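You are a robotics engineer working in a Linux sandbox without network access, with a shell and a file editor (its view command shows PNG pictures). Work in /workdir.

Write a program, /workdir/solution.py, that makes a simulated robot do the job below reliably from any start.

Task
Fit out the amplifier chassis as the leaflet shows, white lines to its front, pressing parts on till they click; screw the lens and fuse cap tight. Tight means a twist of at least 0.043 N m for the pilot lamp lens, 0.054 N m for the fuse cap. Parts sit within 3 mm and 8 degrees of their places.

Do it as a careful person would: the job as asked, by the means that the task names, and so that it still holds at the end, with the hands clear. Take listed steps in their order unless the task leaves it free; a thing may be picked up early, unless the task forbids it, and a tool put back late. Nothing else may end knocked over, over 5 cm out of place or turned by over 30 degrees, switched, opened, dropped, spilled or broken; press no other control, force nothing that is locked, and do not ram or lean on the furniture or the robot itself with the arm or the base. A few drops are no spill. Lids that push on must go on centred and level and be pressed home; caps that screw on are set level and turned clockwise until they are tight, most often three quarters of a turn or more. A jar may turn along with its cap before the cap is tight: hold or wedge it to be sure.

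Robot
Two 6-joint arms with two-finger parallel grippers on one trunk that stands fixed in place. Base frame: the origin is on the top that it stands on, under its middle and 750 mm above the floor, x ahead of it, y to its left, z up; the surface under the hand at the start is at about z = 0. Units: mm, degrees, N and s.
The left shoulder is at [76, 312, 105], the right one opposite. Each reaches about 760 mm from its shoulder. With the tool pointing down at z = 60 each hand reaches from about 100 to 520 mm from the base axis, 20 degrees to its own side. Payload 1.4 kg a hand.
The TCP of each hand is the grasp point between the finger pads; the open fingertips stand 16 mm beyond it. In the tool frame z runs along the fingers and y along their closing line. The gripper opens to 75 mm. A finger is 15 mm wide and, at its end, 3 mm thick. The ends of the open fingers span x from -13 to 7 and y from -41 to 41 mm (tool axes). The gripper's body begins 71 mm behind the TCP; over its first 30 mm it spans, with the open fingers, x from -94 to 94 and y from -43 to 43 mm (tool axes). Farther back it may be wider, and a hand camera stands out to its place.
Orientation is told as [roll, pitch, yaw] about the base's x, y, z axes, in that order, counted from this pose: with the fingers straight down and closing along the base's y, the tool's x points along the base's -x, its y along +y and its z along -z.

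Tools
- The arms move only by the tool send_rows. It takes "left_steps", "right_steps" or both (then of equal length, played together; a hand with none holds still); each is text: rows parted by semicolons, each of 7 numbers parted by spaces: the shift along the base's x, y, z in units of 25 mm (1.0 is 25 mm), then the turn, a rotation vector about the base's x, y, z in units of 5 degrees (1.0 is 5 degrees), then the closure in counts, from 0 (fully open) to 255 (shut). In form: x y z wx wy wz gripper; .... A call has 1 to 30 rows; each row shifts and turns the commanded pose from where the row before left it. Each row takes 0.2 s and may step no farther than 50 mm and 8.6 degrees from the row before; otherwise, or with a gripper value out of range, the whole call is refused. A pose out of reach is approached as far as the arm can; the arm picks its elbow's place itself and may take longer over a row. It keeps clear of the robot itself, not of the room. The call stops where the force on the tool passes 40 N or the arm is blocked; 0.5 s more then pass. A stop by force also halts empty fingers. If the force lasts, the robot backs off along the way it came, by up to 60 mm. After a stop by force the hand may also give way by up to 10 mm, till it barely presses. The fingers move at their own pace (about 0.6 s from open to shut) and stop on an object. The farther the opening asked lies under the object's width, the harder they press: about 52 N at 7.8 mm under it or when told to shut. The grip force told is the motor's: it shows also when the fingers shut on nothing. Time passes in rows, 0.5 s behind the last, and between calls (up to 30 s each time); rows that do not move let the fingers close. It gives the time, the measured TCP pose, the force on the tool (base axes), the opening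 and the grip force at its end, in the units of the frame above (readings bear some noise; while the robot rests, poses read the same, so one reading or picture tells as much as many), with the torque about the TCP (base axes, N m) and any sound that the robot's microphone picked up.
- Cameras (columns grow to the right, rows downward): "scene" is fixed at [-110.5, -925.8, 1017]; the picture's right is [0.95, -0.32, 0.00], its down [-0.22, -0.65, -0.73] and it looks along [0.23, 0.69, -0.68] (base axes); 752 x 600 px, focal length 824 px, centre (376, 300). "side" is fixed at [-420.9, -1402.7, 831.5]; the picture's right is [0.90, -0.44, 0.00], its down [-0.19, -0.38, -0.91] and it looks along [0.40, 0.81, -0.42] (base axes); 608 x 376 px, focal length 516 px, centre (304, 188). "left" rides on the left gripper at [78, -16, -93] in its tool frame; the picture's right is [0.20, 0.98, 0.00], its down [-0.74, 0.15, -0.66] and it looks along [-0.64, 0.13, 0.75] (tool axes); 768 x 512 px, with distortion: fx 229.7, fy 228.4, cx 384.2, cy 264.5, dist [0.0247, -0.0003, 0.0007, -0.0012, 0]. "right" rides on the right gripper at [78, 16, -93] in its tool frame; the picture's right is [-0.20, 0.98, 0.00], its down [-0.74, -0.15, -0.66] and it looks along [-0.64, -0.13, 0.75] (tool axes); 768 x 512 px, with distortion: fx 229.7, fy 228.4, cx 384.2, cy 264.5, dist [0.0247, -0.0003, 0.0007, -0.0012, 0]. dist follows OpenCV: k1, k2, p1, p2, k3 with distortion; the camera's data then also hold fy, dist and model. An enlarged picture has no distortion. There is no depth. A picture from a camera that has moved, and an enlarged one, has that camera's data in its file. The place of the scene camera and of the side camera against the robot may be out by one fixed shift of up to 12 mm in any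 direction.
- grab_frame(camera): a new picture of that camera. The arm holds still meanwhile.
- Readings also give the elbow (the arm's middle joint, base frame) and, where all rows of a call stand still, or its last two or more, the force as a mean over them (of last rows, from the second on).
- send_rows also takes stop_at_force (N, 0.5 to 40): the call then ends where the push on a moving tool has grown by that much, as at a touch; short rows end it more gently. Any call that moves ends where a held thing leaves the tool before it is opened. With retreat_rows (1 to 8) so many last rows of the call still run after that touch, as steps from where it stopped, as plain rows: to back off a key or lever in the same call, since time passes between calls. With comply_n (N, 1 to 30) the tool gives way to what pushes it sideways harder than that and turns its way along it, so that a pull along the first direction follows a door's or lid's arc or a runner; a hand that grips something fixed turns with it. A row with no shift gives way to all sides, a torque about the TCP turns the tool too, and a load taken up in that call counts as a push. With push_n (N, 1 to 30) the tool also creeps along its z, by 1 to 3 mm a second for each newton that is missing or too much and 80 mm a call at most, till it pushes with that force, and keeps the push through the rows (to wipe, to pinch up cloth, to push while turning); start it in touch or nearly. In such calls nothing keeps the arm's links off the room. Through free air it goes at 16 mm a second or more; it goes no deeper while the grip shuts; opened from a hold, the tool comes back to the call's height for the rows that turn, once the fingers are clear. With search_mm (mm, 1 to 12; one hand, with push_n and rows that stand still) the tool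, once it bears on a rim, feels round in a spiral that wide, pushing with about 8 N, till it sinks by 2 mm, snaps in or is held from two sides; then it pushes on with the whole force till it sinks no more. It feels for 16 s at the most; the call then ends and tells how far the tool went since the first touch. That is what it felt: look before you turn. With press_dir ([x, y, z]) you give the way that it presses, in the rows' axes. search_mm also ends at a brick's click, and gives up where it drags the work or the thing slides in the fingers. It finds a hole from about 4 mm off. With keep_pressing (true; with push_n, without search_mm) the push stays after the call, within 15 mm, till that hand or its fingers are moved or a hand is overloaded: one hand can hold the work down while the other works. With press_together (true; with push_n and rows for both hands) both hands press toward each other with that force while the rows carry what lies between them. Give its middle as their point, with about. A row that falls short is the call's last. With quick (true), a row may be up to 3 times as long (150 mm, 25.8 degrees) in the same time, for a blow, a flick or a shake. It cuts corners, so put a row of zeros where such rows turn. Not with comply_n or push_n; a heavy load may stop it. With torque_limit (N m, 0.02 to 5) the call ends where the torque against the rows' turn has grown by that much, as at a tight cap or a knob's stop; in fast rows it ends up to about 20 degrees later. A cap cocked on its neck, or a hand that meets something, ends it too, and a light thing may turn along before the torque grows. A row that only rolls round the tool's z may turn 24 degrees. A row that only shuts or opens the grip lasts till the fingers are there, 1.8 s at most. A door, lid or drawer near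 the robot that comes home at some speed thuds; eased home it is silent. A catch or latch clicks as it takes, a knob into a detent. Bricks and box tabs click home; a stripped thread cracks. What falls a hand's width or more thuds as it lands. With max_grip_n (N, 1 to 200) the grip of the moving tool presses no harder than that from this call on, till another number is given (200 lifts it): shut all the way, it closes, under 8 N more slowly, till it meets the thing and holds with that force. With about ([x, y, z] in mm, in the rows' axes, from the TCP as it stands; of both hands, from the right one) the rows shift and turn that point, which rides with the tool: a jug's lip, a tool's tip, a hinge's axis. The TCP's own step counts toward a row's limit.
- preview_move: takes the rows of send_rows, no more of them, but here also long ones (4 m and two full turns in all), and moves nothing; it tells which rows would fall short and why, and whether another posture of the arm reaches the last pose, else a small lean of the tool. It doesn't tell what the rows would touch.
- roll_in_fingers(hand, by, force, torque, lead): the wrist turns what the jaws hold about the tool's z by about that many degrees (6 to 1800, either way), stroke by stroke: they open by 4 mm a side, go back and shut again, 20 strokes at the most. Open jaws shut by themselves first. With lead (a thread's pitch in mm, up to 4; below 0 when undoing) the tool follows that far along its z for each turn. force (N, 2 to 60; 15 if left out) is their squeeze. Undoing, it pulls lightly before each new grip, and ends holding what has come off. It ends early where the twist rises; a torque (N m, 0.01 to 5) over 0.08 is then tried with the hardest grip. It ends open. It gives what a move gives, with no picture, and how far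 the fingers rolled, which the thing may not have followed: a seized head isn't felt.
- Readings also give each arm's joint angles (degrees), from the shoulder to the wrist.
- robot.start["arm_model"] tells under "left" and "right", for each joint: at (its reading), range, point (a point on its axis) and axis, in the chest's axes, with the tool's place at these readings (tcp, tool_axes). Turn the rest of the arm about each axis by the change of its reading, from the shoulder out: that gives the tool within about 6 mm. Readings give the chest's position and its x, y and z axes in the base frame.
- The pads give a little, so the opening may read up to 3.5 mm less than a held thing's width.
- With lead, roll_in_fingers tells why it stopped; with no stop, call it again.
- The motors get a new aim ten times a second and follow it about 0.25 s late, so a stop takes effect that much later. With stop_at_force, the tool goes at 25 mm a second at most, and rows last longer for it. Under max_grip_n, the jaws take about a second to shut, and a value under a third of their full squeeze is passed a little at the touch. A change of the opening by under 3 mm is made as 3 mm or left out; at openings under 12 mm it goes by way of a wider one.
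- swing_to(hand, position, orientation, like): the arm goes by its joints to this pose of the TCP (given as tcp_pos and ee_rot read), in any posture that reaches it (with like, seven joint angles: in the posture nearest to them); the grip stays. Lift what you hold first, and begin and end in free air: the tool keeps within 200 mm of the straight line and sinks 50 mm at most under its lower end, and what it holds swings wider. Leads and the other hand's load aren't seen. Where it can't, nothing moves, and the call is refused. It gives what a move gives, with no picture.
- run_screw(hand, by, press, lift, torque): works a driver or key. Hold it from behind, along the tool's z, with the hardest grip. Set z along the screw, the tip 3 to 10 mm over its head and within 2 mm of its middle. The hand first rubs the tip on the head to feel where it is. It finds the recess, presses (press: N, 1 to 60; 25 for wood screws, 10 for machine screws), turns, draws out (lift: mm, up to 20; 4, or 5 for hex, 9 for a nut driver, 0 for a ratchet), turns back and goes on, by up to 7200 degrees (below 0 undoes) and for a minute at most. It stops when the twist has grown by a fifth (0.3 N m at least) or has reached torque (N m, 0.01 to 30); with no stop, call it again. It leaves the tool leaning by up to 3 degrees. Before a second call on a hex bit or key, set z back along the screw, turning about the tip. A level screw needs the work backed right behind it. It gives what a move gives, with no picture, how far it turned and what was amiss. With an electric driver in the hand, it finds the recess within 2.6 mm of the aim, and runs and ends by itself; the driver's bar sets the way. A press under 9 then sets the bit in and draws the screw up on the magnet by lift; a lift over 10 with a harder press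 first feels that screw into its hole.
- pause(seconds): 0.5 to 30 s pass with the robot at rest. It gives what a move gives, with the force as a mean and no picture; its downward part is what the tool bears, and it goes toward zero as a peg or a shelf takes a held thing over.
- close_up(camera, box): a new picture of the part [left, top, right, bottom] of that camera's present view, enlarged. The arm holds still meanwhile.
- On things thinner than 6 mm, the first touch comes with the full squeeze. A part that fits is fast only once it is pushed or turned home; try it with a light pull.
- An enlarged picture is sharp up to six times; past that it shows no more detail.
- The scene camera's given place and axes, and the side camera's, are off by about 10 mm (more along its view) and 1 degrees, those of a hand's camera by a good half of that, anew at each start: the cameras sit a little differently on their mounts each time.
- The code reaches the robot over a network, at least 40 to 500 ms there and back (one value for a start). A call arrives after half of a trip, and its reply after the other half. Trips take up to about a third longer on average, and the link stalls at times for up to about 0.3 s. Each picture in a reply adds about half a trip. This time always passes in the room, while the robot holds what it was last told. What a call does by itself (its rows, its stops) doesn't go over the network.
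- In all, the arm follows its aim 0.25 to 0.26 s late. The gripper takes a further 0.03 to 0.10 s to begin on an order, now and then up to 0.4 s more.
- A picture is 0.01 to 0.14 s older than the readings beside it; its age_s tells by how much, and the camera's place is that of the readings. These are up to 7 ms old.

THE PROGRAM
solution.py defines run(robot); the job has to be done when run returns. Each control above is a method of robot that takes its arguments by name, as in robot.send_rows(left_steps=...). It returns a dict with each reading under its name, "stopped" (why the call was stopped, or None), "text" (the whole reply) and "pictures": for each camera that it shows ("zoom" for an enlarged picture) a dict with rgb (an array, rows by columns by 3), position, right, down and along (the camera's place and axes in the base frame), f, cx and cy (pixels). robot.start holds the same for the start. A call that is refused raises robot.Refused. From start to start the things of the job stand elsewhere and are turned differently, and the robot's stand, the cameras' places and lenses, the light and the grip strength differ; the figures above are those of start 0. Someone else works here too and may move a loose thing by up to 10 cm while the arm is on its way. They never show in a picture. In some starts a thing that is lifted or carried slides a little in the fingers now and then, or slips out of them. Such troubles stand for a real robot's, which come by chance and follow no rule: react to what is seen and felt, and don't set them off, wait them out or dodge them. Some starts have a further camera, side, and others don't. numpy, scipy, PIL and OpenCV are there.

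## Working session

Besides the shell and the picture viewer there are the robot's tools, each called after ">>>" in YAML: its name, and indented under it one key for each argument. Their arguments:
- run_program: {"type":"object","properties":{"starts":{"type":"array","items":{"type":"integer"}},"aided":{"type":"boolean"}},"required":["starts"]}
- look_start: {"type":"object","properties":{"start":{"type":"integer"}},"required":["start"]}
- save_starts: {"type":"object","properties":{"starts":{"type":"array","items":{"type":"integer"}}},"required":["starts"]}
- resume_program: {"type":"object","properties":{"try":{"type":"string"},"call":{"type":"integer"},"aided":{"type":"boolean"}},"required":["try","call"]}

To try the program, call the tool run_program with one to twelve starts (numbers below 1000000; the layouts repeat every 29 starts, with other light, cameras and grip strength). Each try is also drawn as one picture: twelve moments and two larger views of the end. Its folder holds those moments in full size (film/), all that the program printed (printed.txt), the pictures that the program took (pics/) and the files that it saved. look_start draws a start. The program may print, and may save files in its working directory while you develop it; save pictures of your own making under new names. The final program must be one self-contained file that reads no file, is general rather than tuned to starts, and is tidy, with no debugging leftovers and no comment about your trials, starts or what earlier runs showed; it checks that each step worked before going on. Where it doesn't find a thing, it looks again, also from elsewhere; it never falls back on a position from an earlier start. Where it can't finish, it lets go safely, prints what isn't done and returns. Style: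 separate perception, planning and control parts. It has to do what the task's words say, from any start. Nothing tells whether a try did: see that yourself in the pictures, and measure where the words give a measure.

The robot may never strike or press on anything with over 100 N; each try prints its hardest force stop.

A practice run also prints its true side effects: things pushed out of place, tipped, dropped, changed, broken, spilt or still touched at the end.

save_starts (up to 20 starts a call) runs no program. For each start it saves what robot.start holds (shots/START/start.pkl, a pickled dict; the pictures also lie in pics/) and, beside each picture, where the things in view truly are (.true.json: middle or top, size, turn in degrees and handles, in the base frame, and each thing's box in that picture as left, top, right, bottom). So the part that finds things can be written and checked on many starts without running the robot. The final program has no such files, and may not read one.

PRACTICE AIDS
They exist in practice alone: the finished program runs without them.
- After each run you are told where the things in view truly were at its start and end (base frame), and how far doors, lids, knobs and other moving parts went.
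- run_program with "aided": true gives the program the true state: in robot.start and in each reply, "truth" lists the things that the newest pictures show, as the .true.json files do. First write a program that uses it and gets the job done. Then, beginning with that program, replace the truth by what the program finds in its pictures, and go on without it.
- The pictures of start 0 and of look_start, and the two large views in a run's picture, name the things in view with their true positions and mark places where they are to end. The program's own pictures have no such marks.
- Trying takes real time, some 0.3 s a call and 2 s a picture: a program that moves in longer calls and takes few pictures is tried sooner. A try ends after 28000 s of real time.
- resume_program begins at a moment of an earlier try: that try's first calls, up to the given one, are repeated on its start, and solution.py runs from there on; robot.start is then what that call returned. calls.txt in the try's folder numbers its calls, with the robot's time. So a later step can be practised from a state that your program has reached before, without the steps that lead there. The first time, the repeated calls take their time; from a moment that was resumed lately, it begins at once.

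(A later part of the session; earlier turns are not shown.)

```bash
cd /workdir; ls; wc -l src/*.py
```

```text
b.sh
bak
dev
exp
l.sh
pics
runs
shots
solution.py
src
start0
v
   196 src/a1_geometry.py
   140 src/a2_bench.py
   134 src/a3_parts.py
    72 src/b_view.py
   367 src/c_register.py
   199 src/d_scan.py
   259 src/e_find.py
   172 src/f_paths.py
   266 src/g_moves.py
   189 src/h_arm.py
   174 src/i_cell.py
   283 src/j_job.py
  2451 total
```

```bash
cd /workdir; cat src/a1_geometry.py src/a2_bench.py src/a3_parts.py
```

```text
import functools
import math
import re

import cv2
import numpy as np
from scipy import ndimage
from scipy.spatial.transform import Rotation

# ======================================================================================
# Geometry. Lengths are in mm, angles in degrees; a pose is a 4 x 4 matrix.
# ======================================================================================

EX, EY, EZ = np.eye(3)
TOOL_DOWN = np.diag([-1.0, 1.0, -1.0])


def vec(*values):
    return np.array(values, float)


def unit(v):
    v = np.asarray(v, float)
    return v / (np.linalg.norm(v, axis=-1, keepdims=True) + 1e-12)


def norm(v):
    return float(np.linalg.norm(v))


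def cross(a, b):
    return vec(a[1] * b[2] - a[2] * b[1], a[2] * b[0] - a[0] * b[2], a[0] * b[1] - a[1] * b[0])


def wrap(angle):
    return (angle + 180.0) % 360.0 - 180.0


def heading(v):
    return math.degrees(math.atan2(v[1], v[0]))


def level(angle):
    """The horizontal unit vector with this heading."""
    return vec(math.cos(math.radians(angle)), math.sin(math.radians(angle)), 0.0)


def angle_between(a, b):
    return math.degrees(math.acos(np.clip(unit(a) @ unit(b), -1.0, 1.0)))


def rot(rotation_vector):
    return cv2.Rodrigues(np.radians(np.asarray(rotation_vector, float)))[0]


def rotvec(R):
    return Rotation.from_matrix(R[:3, :3]).as_rotvec(degrees=True)


def align(a, b):
    """The smallest rotation that takes direction a to direction b."""
    axis = cross(unit(a), unit(b))
    return rot(unit(axis) * angle_between(a, b))


def pose(R=np.eye(3), p=(0.0, 0.0, 0.0)):
    T = np.eye(4)
    T[:3, :3], T[:3, 3] = R, p
    return T


def inv(T):
    return pose(T[:3, :3].T, -T[:3, :3].T @ T[:3, 3])


def apply(T, points):
    return np.asarray(points, float) @ T[:3, :3].T + T[:3, 3]


def shifted(T, shift):
    return pose(T[:3, :3], T[:3, 3] + shift)


def turned(T, rotation_vector, about):
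    R = rot(rotation_vector)
    return pose(R @ T[:3, :3], about + R @ (T[:3, 3] - about))


def blend(A, B, share):
    R = rot(share * rotvec(B[:3, :3] @ A[:3, :3].T)) @ A[:3, :3]
    return pose(R, A[:3, 3] + share * (B[:3, 3] - A[:3, 3]))


def pose_gap(A, B):
    """The distance and the angle between two poses."""
    return norm(A[:3, 3] - B[:3, 3]), norm(rotvec(A[:3, :3] @ B[:3, :3].T))


def frame_on_axis(axis, front=EX):
    """A rotation whose z is the axis and whose x lies toward front."""
    z = unit(axis)
    if abs(z @ unit(front)) > 0.99:
        front = EY if abs(z[1]) < 0.9 else EZ
    y = unit(cross(z, front))
    return np.column_stack([cross(y, z), y, z])


# ======================================================================================
# Arm kinematics. The joints are swing, shoulder, elbow, wrist pitch, wrist yaw and roll,
# all with the right arm's signs and with the wrist yaw counted from straight.
# ======================================================================================


class Kinematics:
    SHOULDER_OUT = 20.0
    UPPER_ARM = 264.0
    FOREARM = 252.24
    FOREARM_BEND = 13.76
    WRIST = 74.0
    HAND = vec(44.0, 0.0, 166.3)
    HAND_WEIGHT_AT = vec(-35.0, 0.0, -95.0)
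    STIFFNESS = vec(80, 80, 80, 10, 10, 10)  # N m a radian

    def __init__(self, model, chest):
        self.sign = model["axis"][0][2]
        self.sign_of_side = 1 if model["point"][0][1] > 0 else -1
        self.base = vec(*model["point"][0][:2], 0.0) + vec(0.0, 0.0, chest[2])
        ends = np.array([self.from_reading([r[k] for r in model["range"]]) for k in (0, 1)])
        self.low, self.high = ends.min(0), ends.max(0)

    def from_reading(self, a):
        s = self.sign
        return vec(s * a[0], a[1], a[3], a[4], s * (a[5] - 90.0), s * a[6])

    def chain(self, q):
        """The shoulder, elbow, wrist and hand root as points, and the tool's pose."""
        out = level(q[0])
        side = vec(-out[1], out[0], 0.0)

        def way(pitch):
            return out * math.sin(math.radians(pitch)) + EZ * math.cos(math.radians(pitch))

        shoulder = self.base + self.SHOULDER_OUT * out
        elbow = shoulder + self.UPPER_ARM * way(q[1])
        wrist = elbow + self.FOREARM * way(q[1] + q[2] - self.FOREARM_BEND)
        z = way(q[1] + q[2] + q[3])
        root = wrist + self.WRIST * z
        R = np.column_stack([cross(side, z), side, z]) @ rot(EX * q[4]) @ rot(EZ * q[5])
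        return np.array([shoulder, elbow, wrist, root]), pose(R, root + R @ self.HAND)

    def forward(self, q):
        return self.chain(q)[1]

    def levers(self, q, point):
        """The lever that an upward force at a point of the tool has about each joint."""
        (shoulder, elbow, wrist, root), T = self.chain(q)
        side = level(q[0] + 90.0)
        axes = np.array([EZ, side, side, side, cross(side, unit(root - wrist)), T[:3, 2]])
        arms = apply(T, point) - np.array([shoulder, shoulder, elbow, wrist, root, root])
        return arms[:, 1] * axes[:, 0] - arms[:, 0] * axes[:, 1]

    def loads(self, q):
        """How hard the hand's weight turns each joint, as its lever in units of 100 mm."""
        return -self.levers(q, self.HAND_WEIGHT_AT) / 100.0

    def pressing(self, q, point, force):
        """The joints to aim for, so that a point of the tool that is stopped at q presses straight down."""
        return q - np.degrees(force * self.levers(q, point) / 1000.0 / self.STIFFNESS)

    def inverse(self, T):
        """The joints for one tool pose or many, whatever their limits; not a number out of reach."""
        x, y, z = np.moveaxis(T[..., :3, 3] - T[..., :3, :3] @ self.HAND - self.base, -1, 0)
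        swing = np.arctan2(y, x)
        cos, sin = np.cos(swing)[..., None], np.sin(swing)[..., None]
        out, side, up = T[..., 0, :3] * cos + T[..., 1, :3] * sin, T[..., 1, :3] * cos - T[..., 0, :3] * sin, T[..., 2, :3]
        yaw = -np.arcsin(np.clip(side[..., 2], -1, 1))
        pitch = np.arctan2(out[..., 2], up[..., 2]) % (2 * math.pi)
        r = np.hypot(x, y) - self.WRIST * np.sin(pitch) - self.SHOULDER_OUT
        h = z - self.WRIST * np.cos(pitch)
        a, b = self.UPPER_ARM, self.FOREARM
        c = (r * r + h * h - a * a - b * b) / (2 * a * b)
        bend = np.arccos(np.where(np.abs(c) > 0.99, np.nan, c))
        shoulder = np.arctan2(r, h) - np.arctan2(b * np.sin(bend), a + b * c)
        elbow = bend + math.radians(self.FOREARM_BEND)
        across = out * np.cos(pitch)[..., None] - up * np.sin(pitch)[..., None]
        roll = np.arctan2(-across[..., 1], across[..., 0])
        return np.degrees(np.stack([swing, shoulder, elbow, pitch - shoulder - elbow, yaw, roll], -1))

    def margin(self, q):
        """How far the joints stay from their limits."""
        return np.nan_to_num(np.minimum(q - self.low, self.high - q).min(-1), nan=-99.0)


def pose_from_reading(position, roll_pitch_yaw):
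    R = Rotation.from_euler("xyz", roll_pitch_yaw, degrees=True).as_matrix()
    return pose(R @ TOOL_DOWN, position)


# ======================================================================================
# The workplace. All places are in the bench frame: its origin is on the table under the
# middle of the chassis, x points to the chassis's back, y to its left and z up. Where the
# bench stands against the robot is found anew at each start.
# ======================================================================================

MAT_TOP, CHASSIS_TOP = 9.0, 59.0
MAT = (-125.0, 92.0, -456.0, 456.0)
CHASSIS = (-85.0, 85.0, -200.0, 200.0)
STRIP = (-83.4, -37.6, -197.0, 197.0)
BIG_RACK, BIG_RACK_TOP = (52.0, 92.0, 228.0, 449.0), 24.6
SMALL_RACK, SMALL_RACK_TOP = (-4.8, 27.2, 232.0, 372.0), 21.2
BIG_HOLES = [vec(72.1, 251.0 + 58.0 * i, BIG_RACK_TOP) for i in range(4)]
SMALL_HOLES = [vec(11.2, 252.0 + 50.0 * i, SMALL_RACK_TOP) for i in range(3)]
FUSE_STAND = vec(-42.4, 247.4, 21.0)
OCTAL_SOCKETS = [vec(51, 140, 73), vec(51, 78, 73), vec(51, 16, 73), vec(-5, -4, 73)]
NOVAL_SOCKETS = [vec(-3, 165, 67.2), vec(-3, 113, 67.2), vec(-3, 61, 67.2)]
SHAFTS = [vec(-59, 165 - 48 * i, 72) for i in range(5)]
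PILOT_STUD = vec(-59, -95, 68)
FUSE_HOLDER = vec(-59, -160, 79)


class Solid:
    """A box or, if round, a cylinder along its z; T is the pose of its middle."""

    def __init__(self, T, half, round=False, material="other"):
        self.T, self.half, self.round, self.material = T, vec(*half), round, material


def block(outline, top, bottom=-50.0, material="other"):
    x0, x1, y0, y1 = outline
    middle = ((x0 + x1) / 2, (y0 + y1) / 2, (top + bottom) / 2)
    return Solid(pose(p=middle), ((x1 - x0) / 2, (y1 - y0) / 2, (top - bottom) / 2), False, material)


def rod(a, b, radius):
    return Solid(pose(frame_on_axis(b - a), (a + b) / 2), (radius, radius, norm(b - a) / 2), True)


def post(top, radius):
    return rod(top * (1, 1, 0), top, radius)


def floors():
    """The table, and the board with the mat on it."""
    return [block((-900, 900, -1200, 1200), 0.0, material="table"), block(MAT, MAT_TOP, material="mat"),
            block(np.add(MAT, (-3, 3, -3, 3)), MAT_TOP - 1.5, material="wood")]


def fixtures():
    solids = [block(CHASSIS, CHASSIS_TOP, material="steel"), block(STRIP, CHASSIS_TOP + 0.3, material="strip"),
              block(BIG_RACK, BIG_RACK_TOP, material="wood"), block(SMALL_RACK, SMALL_RACK_TOP, material="wood"),
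              block(FUSE_STAND[[0, 0, 1, 1]] + (-12, 12, -12, 12), FUSE_STAND[2], material="wood"),
              block((14, 72, -100, -40), 110.0), block((5, 80, -192, -110), 128.0),
              post(PILOT_STUD, 6.0), post(FUSE_HOLDER, 6.7)]
    solids += [post(p, 16.3) for p in OCTAL_SOCKETS] + [post(p, 10.6) for p in NOVAL_SOCKETS]
    return solids + [post(p, 3.2) for p in SHAFTS]


def fixture_balls():
    """Balls (x, y, z, radius) that cover the round fixtures, which could be taken for parts."""
    posts = [solid for solid in fixtures() if solid.round]
    return np.array([(*s.T[:2, 3], z, s.half[0] + 1) for s in posts for z in np.linspace(CHASSIS_TOP + 3, 2 * s.half[2], 3)])


def furniture():
    leaflet = Solid(pose(rot(EY * 20), (150, 0, 0)) @ pose(p=(30, 0, 150)), (30, 210, 170))
    return [leaflet,
            block((141, 190, 395, 475), 40.0, 33.0), block((186, 330, 374, 491), 90.0),  # label printer, its tray
            block((205, 330, 268, 348), 120.0),  # stapler
            block((56, 122, 527, 720), 28.0), block((118, 330, 527, 720), 52.0),  # scale
            block((-74, 40, 544, 700), 80.0),  # carton
            block((100, 215, -402, -227), 42.0), block((215, 330, -402, -227), 70.0),  # calculator
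            block((118, 330, -700, -445), 32.0),  # tray
            block((330, 500, -900, 900), 900.0)]  # wall


class Room:
    """A set of solids that tells distances and lines of sight."""

    def __init__(self, solids):
        self.solids = list(solids)
        self.into = np.array([inv(s.T) for s in self.solids])
        self.R = self.into[:, :3, :3].transpose(2, 1, 0).reshape(3, -1)
        self.p = self.into[:, :3, 3].T
        self.half = np.array([s.half for s in self.solids]).T
        self.round = np.array([s.round for s in self.solids])

    def _local(self, points):
        return (points @ self.R).reshape(len(points), 3, -1) + self.p

    @staticmethod
    def _distance(local, half, round):
        """Signed distances of points, given in their solids' own axes along the second dimension."""
        c = np.abs(local)
        x = np.where(round, np.hypot(c[:, 0], c[:, 1]), c[:, 0]) - half[0]
        y = np.where(round, x, c[:, 1] - half[1])
        z = c[:, 2] - half[2]
        outside = np.maximum(x, 0) ** 2 + np.maximum(y, 0) ** 2 * ~round + np.maximum(z, 0) ** 2
        return np.sqrt(outside) + np.minimum(np.maximum(np.maximum(x, y), z), 0)

    def distances(self, points):
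        """The signed distance of each point (rows) from each solid (columns)."""
        return self._distance(self._local(points), self.half, self.round)

    def least_distance(self, poses, groups, enough):
        """For each pose of a body made of groups of balls, its distance from the room, if less than enough."""
        middles = groups[..., :3].mean(1)
        sizes = (np.linalg.norm(groups[..., :3] - middles[:, None], axis=-1) + groups[..., 3]).max(1)
        least = np.full(len(poses), float(enough))
        for first in range(0, len(poses), 200):
            T = poses[first:first + 200]
            rough = self.distances((middles @ T[:, :3, :3].transpose(0, 2, 1) + T[:, None, :3, 3]).reshape(-1, 3))
            n, group, solid = np.nonzero(rough.reshape(len(T), len(groups), -1) < sizes[:, None] + enough)
            into = self.into[solid] @ T[n]
            local = into[:, :3, :3] @ groups[group, :, :3].transpose(0, 2, 1) + into[:, :3, 3:]
            fine = self._distance(local, self.half[:, solid, None], self.round[solid, None]) - groups[group, :, 3]
            np.minimum.at(least, first + n, fine.min(1))
        return least

    def _entries(self, starts, ways, shrink):
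        """Where along each way (rows) it enters each solid (columns), taken as a box; infinite if it does not."""
        a = self._local(starts).astype(np.float32)
        d = (ways @ self.R).reshape(len(ways), 3, -1).astype(np.float32) + 1e-9
        half = np.maximum(self.half - shrink, 0.1).astype(np.float32)
        half[:2] *= np.where(self.round, 0.9, 1.0)
        t0, t1 = (-half - a) / d, (half - a) / d
        enter, leave = np.minimum(t0, t1).max(1), np.maximum(t0, t1).min(1)
        return np.where((enter < leave) & (leave > 0), enter, np.inf)

    def hides(self, eye, points):
        """Whether a solid stands between the eye and each point."""
        return self._entries(points, eye - points, 1.0).min(1) < 1

    def cast(self, start, ways):
        """Which solid each ray from a point meets first, and how far along its way."""
        entries = np.concatenate([self._entries(start[None], ways[i:i + 2000], 0.0) for i in range(0, len(ways), 2000)])
        return entries.argmin(1), entries.min(1)


# ======================================================================================
# The parts. Each is round about its own z, which starts at its foot; its x points to its
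# white line, if it has one.
# ======================================================================================


class Kind:
    """outline: (height, radius, material) corners from the middle of the foot round to the middle of the top.

    glass: the clear bulb's ends and radius.
    line: the white line's stretches, each with two ends as (height, radius), a width and a contrast."""

    def __init__(self, name, count, outline, glass=None, line=()):
        self.name, self.count, self.outline, self.glass, self.line = name, count, outline, glass, line
        self.length = outline[-1][0]
        self.radius = max([r for _, r, _ in outline] + [glass[2] if glass else 0.0])
        self.pins = max([(0.0, 0.0)] + [(h, r) for h, r, material in outline if material == "pins"])

    def girth(self, heights):
        """The radius that fingers would meet at these heights."""
        steps = [h + 1e-3 * i for i, (h, _, _) in enumerate(self.outline)]
        radii = np.interp(heights, steps, [r for _, r, _ in self.outline], 0, 0)
        if self.glass:
            radii = np.where((heights > self.glass[0]) & (heights < self.glass[1]), self.glass[2], radii)
        return radii


def octal_tube(name, count, base, top):
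    outline = [(0, 9.5, "pins"), (12, 9.5, "pins"), (12, 16, base), (32.5, 16, base), (32.5, 8.5, base),
               (36, 8.5, "anode"), (36, 13.1, "mica"), (37, 13.1, "mica"), (37, 8.5, "mica"), (top - 13.4, 8.5, "anode"),
               (top - 8, 8.5, "mica"), (top - 8, 14.2, "mirror"), (top - 4, 12, "mirror"), (top, 0, "mirror")]
    return Kind(name, count, outline, (32.5, top - 8, 14.2), [((15, 16.2), (28, 16.2), 2.6, 1.0)])


def knob(name, count, colour):
    outline = [(0, 3.3, "hole"), (0, 11.7, colour), (2.5, 11.7, colour), (2.5, 9.4, colour), (16.6, 9.4, colour),
               (18.6, 8.5, colour), (18.6, 0, colour)]
    return Kind(name, count, outline, line=[((18.8, 3), (18.8, 8.5), 2.0, 1.0), ((6, 9.6), (16, 9.6), 2.0, 1.0)])


POWER = octal_tube("power tube", 2, "black", 77)
RECTIFIER = octal_tube("rectifier", 1, "red", 87)
CAPACITOR = Kind("capacitor", 1, [(0, 9.5, "pins"), (12, 9.5, "pins"), (12, 16.2, "black"), (66, 16.2, "blue"),
                                  (66, 14.6, "blue"), (68, 14.6, "metal"), (68, 0, "metal")],
                 line=[((18, 16.3), (61, 16.3), 2.6, 1.3), ((68.2, 6), (68.2, 12), 2.6, 0.15)])
PREAMP = Kind("preamp tube", 3, [(0, 6, "pins"), (7.5, 6, "pins"), (11.5, 6.2, "anode"), (11.5, 9.4, "mica"),
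                                 (12.5, 9.4, "mica"), (12.5, 6.2, "mica"), (43, 6.2, "anode"), (48.5, 6.2, "mica"),
                                 (48.5, 10.2, "mirror"), (53, 8.7, "mirror"), (56, 0, "mirror")], (7.5, 48.5, 10.2))
SHIELD = Kind("shield", 3, [(0, 13.1, "black"), (61.5, 13.1, "steel"), (63, 12.9, "metal"),
                            (63, 4.5, "metal"), (63, 0, "hole")])
FUSE = Kind("fuse", 1, [(0, 3.1, "metal"), (7, 3.1, "steel"), (25, 3, "mica"), (32, 3.1, "steel"), (32, 0, "metal")])
LENS = Kind("pilot lamp lens", 1, [(0, 9.6, "mirror"), (8, 9.6, "mirror"), (8, 7.6, "metal"), (12.2, 6.4, "amber"),
                                   (15, 4, "amber"), (15, 0, "amber")])
CAP = Kind("fuse cap", 1, [(0, 10.4, "black"), (25, 10.4, "black"), (25, 0, "black")])
BLACK_KNOB = knob("black knob", 3, "black")
RED_KNOB = knob("red knob", 2, "red")
KINDS = [POWER, RECTIFIER, CAPACITOR, PREAMP, SHIELD, FUSE, LENS, CAP, BLACK_KNOB, RED_KNOB]


class Part:
    """A part at a pose. line_seen: its x truly points to its white line, rather than to where that is likely."""

    def __init__(self, kind, T, score=0.0):
        self.kind, self.T, self.score = kind, T, score
        self.line_seen, self.fitted = False, False

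    @property
    def axis(self):
        return self.T[:3, 2]

    @property
    def tilt(self):
        return angle_between(self.axis, EZ)

    def at(self, height):
        return self.T[:3, 3] + height * self.axis

    @property
    def middle(self):
        return self.at(self.kind.length / 2)

    def bands(self):
        pins, radius = self.kind.pins
        return [(0.0, pins, radius)] * (pins > 0) + [(pins, self.kind.length, self.kind.radius)]

    def solids(self):
        return [rod(self.at(low), self.at(high), radius) for low, high, radius in self.bands()]

    def balls(self):
        """Balls (x, y, z, radius) that roughly fill the part."""
        balls = []
        for low, high, radius in self.bands():
            r = min(radius, (high - low) / 2)
            rim = [(radius - r) * self.T[:3, :3] @ level(a) for a in range(0, 360, 60 if r < radius else 360)]
            for z in np.linspace(low + 0.7 * r, high - 0.7 * r, math.ceil((high - low) / (1.2 * r))):
                balls += [(*(self.at(z) + out), r) for out in rim]
        return np.array(balls)


def placed(kind, middle, axis, front=EX, score=0.0):
    return Part(kind, pose(frame_on_axis(axis, front), middle - unit(axis) * kind.length / 2), score)


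# ======================================================================================
# The job, in the leaflet's order
# ======================================================================================


class Seat:
    """Where a part goes. The heights are those of the part's foot: clear of everything, on each rim
    that it has to slip past, and home. It is then pressed, screwed (by this lead a turn) or just left."""

    def __init__(self, name, kind, place, clear, rims, home, pressed=False, lead=0.0):
        self.name, self.kind, self.place = name, kind, place * (1, 1, 0)
        self.clear, self.rims, self.home, self.pressed, self.lead = clear, rims, home, pressed, lead

    def pose(self, height):
        """The part's pose at a height, with its white line to the front."""
        return pose(rot(180 * EZ), self.place + height * EZ)


def leaflet():
    octal = zip(("first power socket", "second power socket", "rectifier socket", "capacitor socket"),
                (POWER, POWER, RECTIFIER, CAPACITOR), OCTAL_SOCKETS)
    knobs = (RED_KNOB, BLACK_KNOB, BLACK_KNOB, BLACK_KNOB, RED_KNOB)
    return ([Seat(name, kind, place, 73, [73], 61, pressed=True) for name, kind, place in octal]
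            + [Seat(f"preamp socket {i + 1}", PREAMP, p, 67.2, [67.2], 60, pressed=True) for i, p in enumerate(NOVAL_SOCKETS)]
            + [Seat(f"preamp tube {i + 1}", SHIELD, p, 116, [112, 67.2], 59.5, pressed=True) for i, p in enumerate(NOVAL_SOCKETS)]
            + [Seat("fuse holder", FUSE, FUSE_HOLDER, 79, [79], 61),
               Seat("pilot lamp", LENS, PILOT_STUD, 68, [68], 59.5, lead=1.0),
               Seat("fuse holder", CAP, FUSE_HOLDER, 91, [79], 70.5, lead=1.5)]
            + [Seat(f"shaft {i + 1}", kind, p, 72, [72], 61, pressed=True) for i, (kind, p) in enumerate(zip(knobs, SHAFTS))])
```

```bash
cd /workdir; cat src/b_view.py src/f_paths.py
```

```text
# ======================================================================================
# Perception: pictures
# ======================================================================================


class View:
    """A picture with its lens and the pose T of its camera."""

    def __init__(self, picture, T=None):
        self.rgb = np.ascontiguousarray(picture["rgb"], np.uint8)
        self.past_fingers = EZ
        self.height, self.width = self.rgb.shape[:2]
        self.f = vec(picture["f"], picture.get("fy", picture["f"]))
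        self.centre = vec(picture["cx"], picture["cy"])
        self.dist = np.asarray(picture.get("dist", np.zeros(5)), float)
        axes = np.column_stack([picture["right"], picture["down"], picture["along"]])
        self.T = pose(Rotation.from_matrix(axes).as_matrix(), picture["position"]) if T is None else T

    @property
    def eye(self):
        return self.T[:3, 3]

    def blurred(self, sigma=0.7):
        return cv2.GaussianBlur(self.rgb.astype(np.float32), (0, 0), sigma)

    def _distort(self, n):
        if not self.dist.any():
            return n
        k1, k2, p1, p2 = self.dist[:4]
        x, y = n[..., 0], n[..., 1]
        r2 = np.minimum(x * x + y * y, 9.0)
        radial = 1 + k1 * r2 + k2 * r2 * r2
        return np.stack([x * radial + 2 * p1 * x * y + p2 * (r2 + 2 * x * x),
                         y * radial + 2 * p2 * x * y + p1 * (r2 + 2 * y * y)], -1)

    def project(self, points, T=None):
        T = self.T if T is None else T
        return self.pixels_of((np.asarray(points, float) - T[:3, 3]) @ T[:3, :3])

    def pixels_of(self, c):
        """The pixels of points given in the camera's own axes."""
        return self._distort(c[..., :2] / np.maximum(c[..., 2:], 1e-3)) * self.f + self.centre

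    def shows(self, points, border=2):
        """Whether the points lie in the picture, and clear of the hand's own fingers."""
        c = (np.asarray(points, float) - self.eye) @ self.T[:3, :3]
        return self.inside(self.pixels_of(c), border) & (c[..., 2] > 20) & (c @ self.past_fingers > 0)

    def rays(self, pixels):
        wanted = (np.asarray(pixels, float) - self.centre) / self.f
        n = wanted.copy()
        for _ in range(6):
            n += wanted - self._distort(n)
        return unit(np.concatenate([n, np.ones_like(n[..., :1])], -1)) @ self.T[:3, :3].T

    def on_plane(self, pixels, z):
        d = self.rays(pixels)
        return self.eye + d * ((z - self.eye[2]) / np.minimum(d[..., 2:], -1e-3))

    def inside(self, pixels, border=2):
        x, y = pixels[..., 0], pixels[..., 1]
        return (x > border) & (y > border) & (x < self.width - 1 - border) & (y < self.height - 1 - border)

    @staticmethod
    def sample(pixels, image):
        flat = np.clip(np.asarray(pixels).reshape(-1, 2), -9999, 9999).astype(np.float32) - 0.5
        rows = -(-len(flat) // 4096)
        grid = np.resize(flat, (rows, 4096, 2)) if rows > 1 else flat[None]
        got = cv2.remap(image, grid, None, cv2.INTER_LINEAR, borderMode=cv2.BORDER_REPLICATE)
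        return got.reshape((-1,) + image.shape[2:])[:len(flat)].reshape(pixels.shape[:-1] + image.shape[2:])


# ======================================================================================
# Planning: the arm's shape, clear paths and places to look from
# ======================================================================================

OPEN = 75.0


def finger_edge(z):
    """The x of a finger's sloping edge; its straight edge is at x = 7 and its tip at z = 16."""
    return np.interp(z, (-50, -40, -20, 0, 8, 16), (-95, -68, -44, -24, -13, -8))


@functools.lru_cache(maxsize=None)
def hand_balls(gap, side):
    """Balls (x, y, z, radius in the tool frame) that fill the fingers, the gripper and its camera."""
    balls = []
    for z in (15.5, 10, 4, -3, -11, -20, -30, -41, -53):
        r = np.interp(z, (-55, -30, -10, 0, 7, 16), (22, 13, 8, 5.5, 4.4, 3)) / 2
        far = finger_edge(z)
        for x in np.linspace(7 - r, far + r, 1 + math.ceil((7 - far - 2 * r) / max(5, 1.6 * r))):
            balls += [(x, s * (gap / 2 + r), z, r) for s in (1, -1)]
    wide = max(45, gap / 2 + 25) - 12
    balls += [(x, y, -77, 12.5) for x in np.linspace(-83, -5, 5) for y in np.linspace(-wide, wide, 6)]
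    balls += [(-44, 0, z, 31) for z in (-105, -130, -155, -178)]
    balls += [(-15 + 93 * t, -16 * side * t, -118, 10) for t in np.linspace(0, 1, 7)]
    return np.array(balls + [(88, -16 * side, -103, 20)], float)


@functools.lru_cache(maxsize=None)
def hand_groups(gap, closed_gap, side):
    """The hand's balls, its closed fingertips and the wrist in groups of neighbours.

    The balls are made the larger the farther they are from the fingertips."""
    closed = hand_balls(closed_gap, side)
    balls = np.concatenate([hand_balls(gap, side), closed[closed[:, 2] > 0], [(-44, 0, -225, 42)]])
    balls[:, 3] += 0.03 * np.maximum(np.hypot(balls[:, 0], balls[:, 2] - 8) - 15, 0)
    groups = [balls]
    while len(groups) < 16:
        group = groups.pop(int(np.argmax([np.ptp(g[:, :3], axis=0).max() * len(g) ** 0.5 for g in groups])))
        along = group[:, np.ptp(group[:, :3], axis=0).argmax()]
        groups += [group[along <= along.mean()], group[along > along.mean()]]
    return np.array([np.resize(group, (max(map(len, groups)), 4)) for group in groups])


class Clearance:
    """How far an arm, with its fingers at a gap and a load (balls in the tool frame), keeps from a room."""

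    LEVERS = np.radians(vec(430, 430, 380, 260, 190, 110))

    def __init__(self, model, room, gap, load=None):
        self.model, self.room = model, room
        self.balls = hand_balls(round(gap), model.kinematics.sign_of_side)
        if load is not None:
            self.balls = np.concatenate([self.balls, load])

    def of_hand(self, T):
        return float((self.room.distances(apply(T, self.balls[:, :3])).min(1) - self.balls[:, 3]).min())

    def of_arm(self, q):
        (shoulder, elbow, wrist, root), T = self.model.chain(q)
        links = np.concatenate([np.linspace(elbow, wrist, 7), [(wrist + root) / 2]])
        hand = apply(T, self.balls[:, :3])
        own = np.hypot(*(hand - shoulder)[:, :2].T) - self.balls[:, 3] - 45
        clear = self.room.distances(np.concatenate([hand, links])).min(1)
        clear -= np.concatenate([self.balls[:, 3], np.full(len(links), 38.0)])
        return float(min(clear.min(), own.min()))

    def travel(self, a, b):
        """About the farthest that any point of the hand goes between two postures."""
        return norm((b - a) * self.LEVERS)


def plan_path(clearance, start, goal, margin=16.0):
    """Postures from start to goal, clear of the room between each and the next; None if none are found.

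    Close to either end the path may come as near to things as that end does."""
    ends = [(q, min(clearance.of_arm(q) - 1.0, margin)) for q in (start, goal)]

    def spare(q):
        wanted = min([margin] + [clear + 0.2 * clearance.travel(q, end) for end, clear in ends])
        return clearance.of_arm(q) - wanted

    def reach(a, b):
        """How much of the way from a to b is free."""
        length, done = clearance.travel(a, b), 0.0
        room = spare(a)
        while done < length:
            ahead = min(length, done + max(7.0, 0.8 * room))
            room = spare(a + (b - a) * ahead / length)
            if room < 0:
                return done / length
            done = ahead
        return 1.0

    if reach(start, goal) == 1.0:
        return [start, goal]
    random = np.random.default_rng(0)
    kinematics = clearance.model.kinematics
    low = np.maximum(np.minimum(start, goal) - (25, 35, 45, 50, 30, 50), kinematics.low + 5)
    high = np.minimum(np.maximum(start, goal) + (25, 12, 20, 20, 30, 50), kinematics.high - 5)
    trees = [[[start]], [[goal]]]
    for attempt in range(500):
        target, tips = random.uniform(low, high), []
        for tree in trees[::1 if attempt % 2 else -1]:
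            branch = min(tree, key=lambda path: clearance.travel(path[-1], target))
            share = reach(branch[-1], target)
            if share == 0:
                break
            target = branch[-1] + (target - branch[-1]) * (share if share == 1 else 0.85 * share)
            tree.append(branch + [target])
            tips.append(share)
        if len(tips) == 2 and tips[1] == 1.0:
            return shorten(trees[0][-1] + trees[1][-1][-2::-1], clearance, reach, random)
    return None


def shorten(path, clearance, reach, random):
    """Drops corners of a path and draws the others in, as far as it stays clear."""
    for attempt in range(12):
        i = 1
        while i < len(path) - 1:
            before, corner, after = path[i - 1:i + 2]
            if attempt % 4 == 0 and reach(before, after) == 1.0:
                del path[i]
                continue
            middle = before + (after - before) * random.uniform(0.2, 0.8)
            drawn = corner + (middle - corner) * random.uniform(0.0, 0.7, 6)
            if reach(before, drawn) == 1.0 and reach(drawn, after) == 1.0:
                path[i] = drawn
            i += 1
    return path


def way_out(clearance, tool, part, rise=25.0):
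    """The tool's poses that lift a part it has just gripped, drawing it out sideways first if that is clearer."""
    if part.tilt < 60:
        return [shifted(tool, rise * part.axis)]

    def squeeze(aside):
        steps = [aside * share for share in (0.3, 0.6, 1)] + [aside + rise * share * EZ for share in (0.2, 0.5, 1)]
        return sum(max(0.0, 1.5 - clearance.of_hand(shifted(tool, step))) for step in steps) + norm(aside) / 20

    aside = min([0 * EZ] + [far * level(a) + 0.5 * EZ for far in (5, 12, 25, 38, 50) for a in range(0, 360, 30)], key=squeeze)
    return [shifted(tool, aside), shifted(tool, aside + rise * EZ)]


def tool_turns(tilts, yaw_step):
    """Orientations of the tool: pointing down or leaning by these angles, at every heading."""
    leans = [rot(level(a) * tilt) for tilt in tilts for a in range(0, 360, 45 if tilt else 360)]
    return np.array([lean @ rot(EZ * yaw) @ TOOL_DOWN for lean in leans for yaw in range(0, 360, yaw_step)])


LOOKING_TURNS = tool_turns((0, 10, 20, 30, 42), 15)


def viewpoint(clearance, now, eye, target, margin=22.0, heading_wanted=None):
    """A clear posture, close to the present one, with the camera at eye and the target well in its picture."""
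    model = clearance.model
    lens = vec(CAMERA_AT[0], -16 * model.kinematics.sign_of_side, CAMERA_AT[2])
    way = unit(target - eye) @ LOOKING_TURNS
    down = np.degrees(np.arctan2(-way[:, 0], way[:, 2]))
    across = np.degrees(np.arcsin(way[:, 1]))
    off_centre = np.hypot((down - 14) / 9, across / 22)
    poses = np.array([pose(R, eye - R @ lens) for R in LOOKING_TURNS[off_centre < 1]]).reshape(-1, 4, 4)
    postures = model.rough_joints(poses)
    cost = np.linalg.norm((postures - now) * clearance.LEVERS, axis=1) + 110 * off_centre[off_centre < 1]
    if heading_wanted is not None:
        cost += 8 * np.abs(wrap(np.degrees(np.arctan2(-poses[:, 1, 0], -poses[:, 0, 0])) - heading_wanted))
    reached = model.kinematics.margin(postures) > 5
    return next((q for q in postures[reached][np.argsort(cost[reached])][:40] if clearance.of_arm(q) > margin), None)
```

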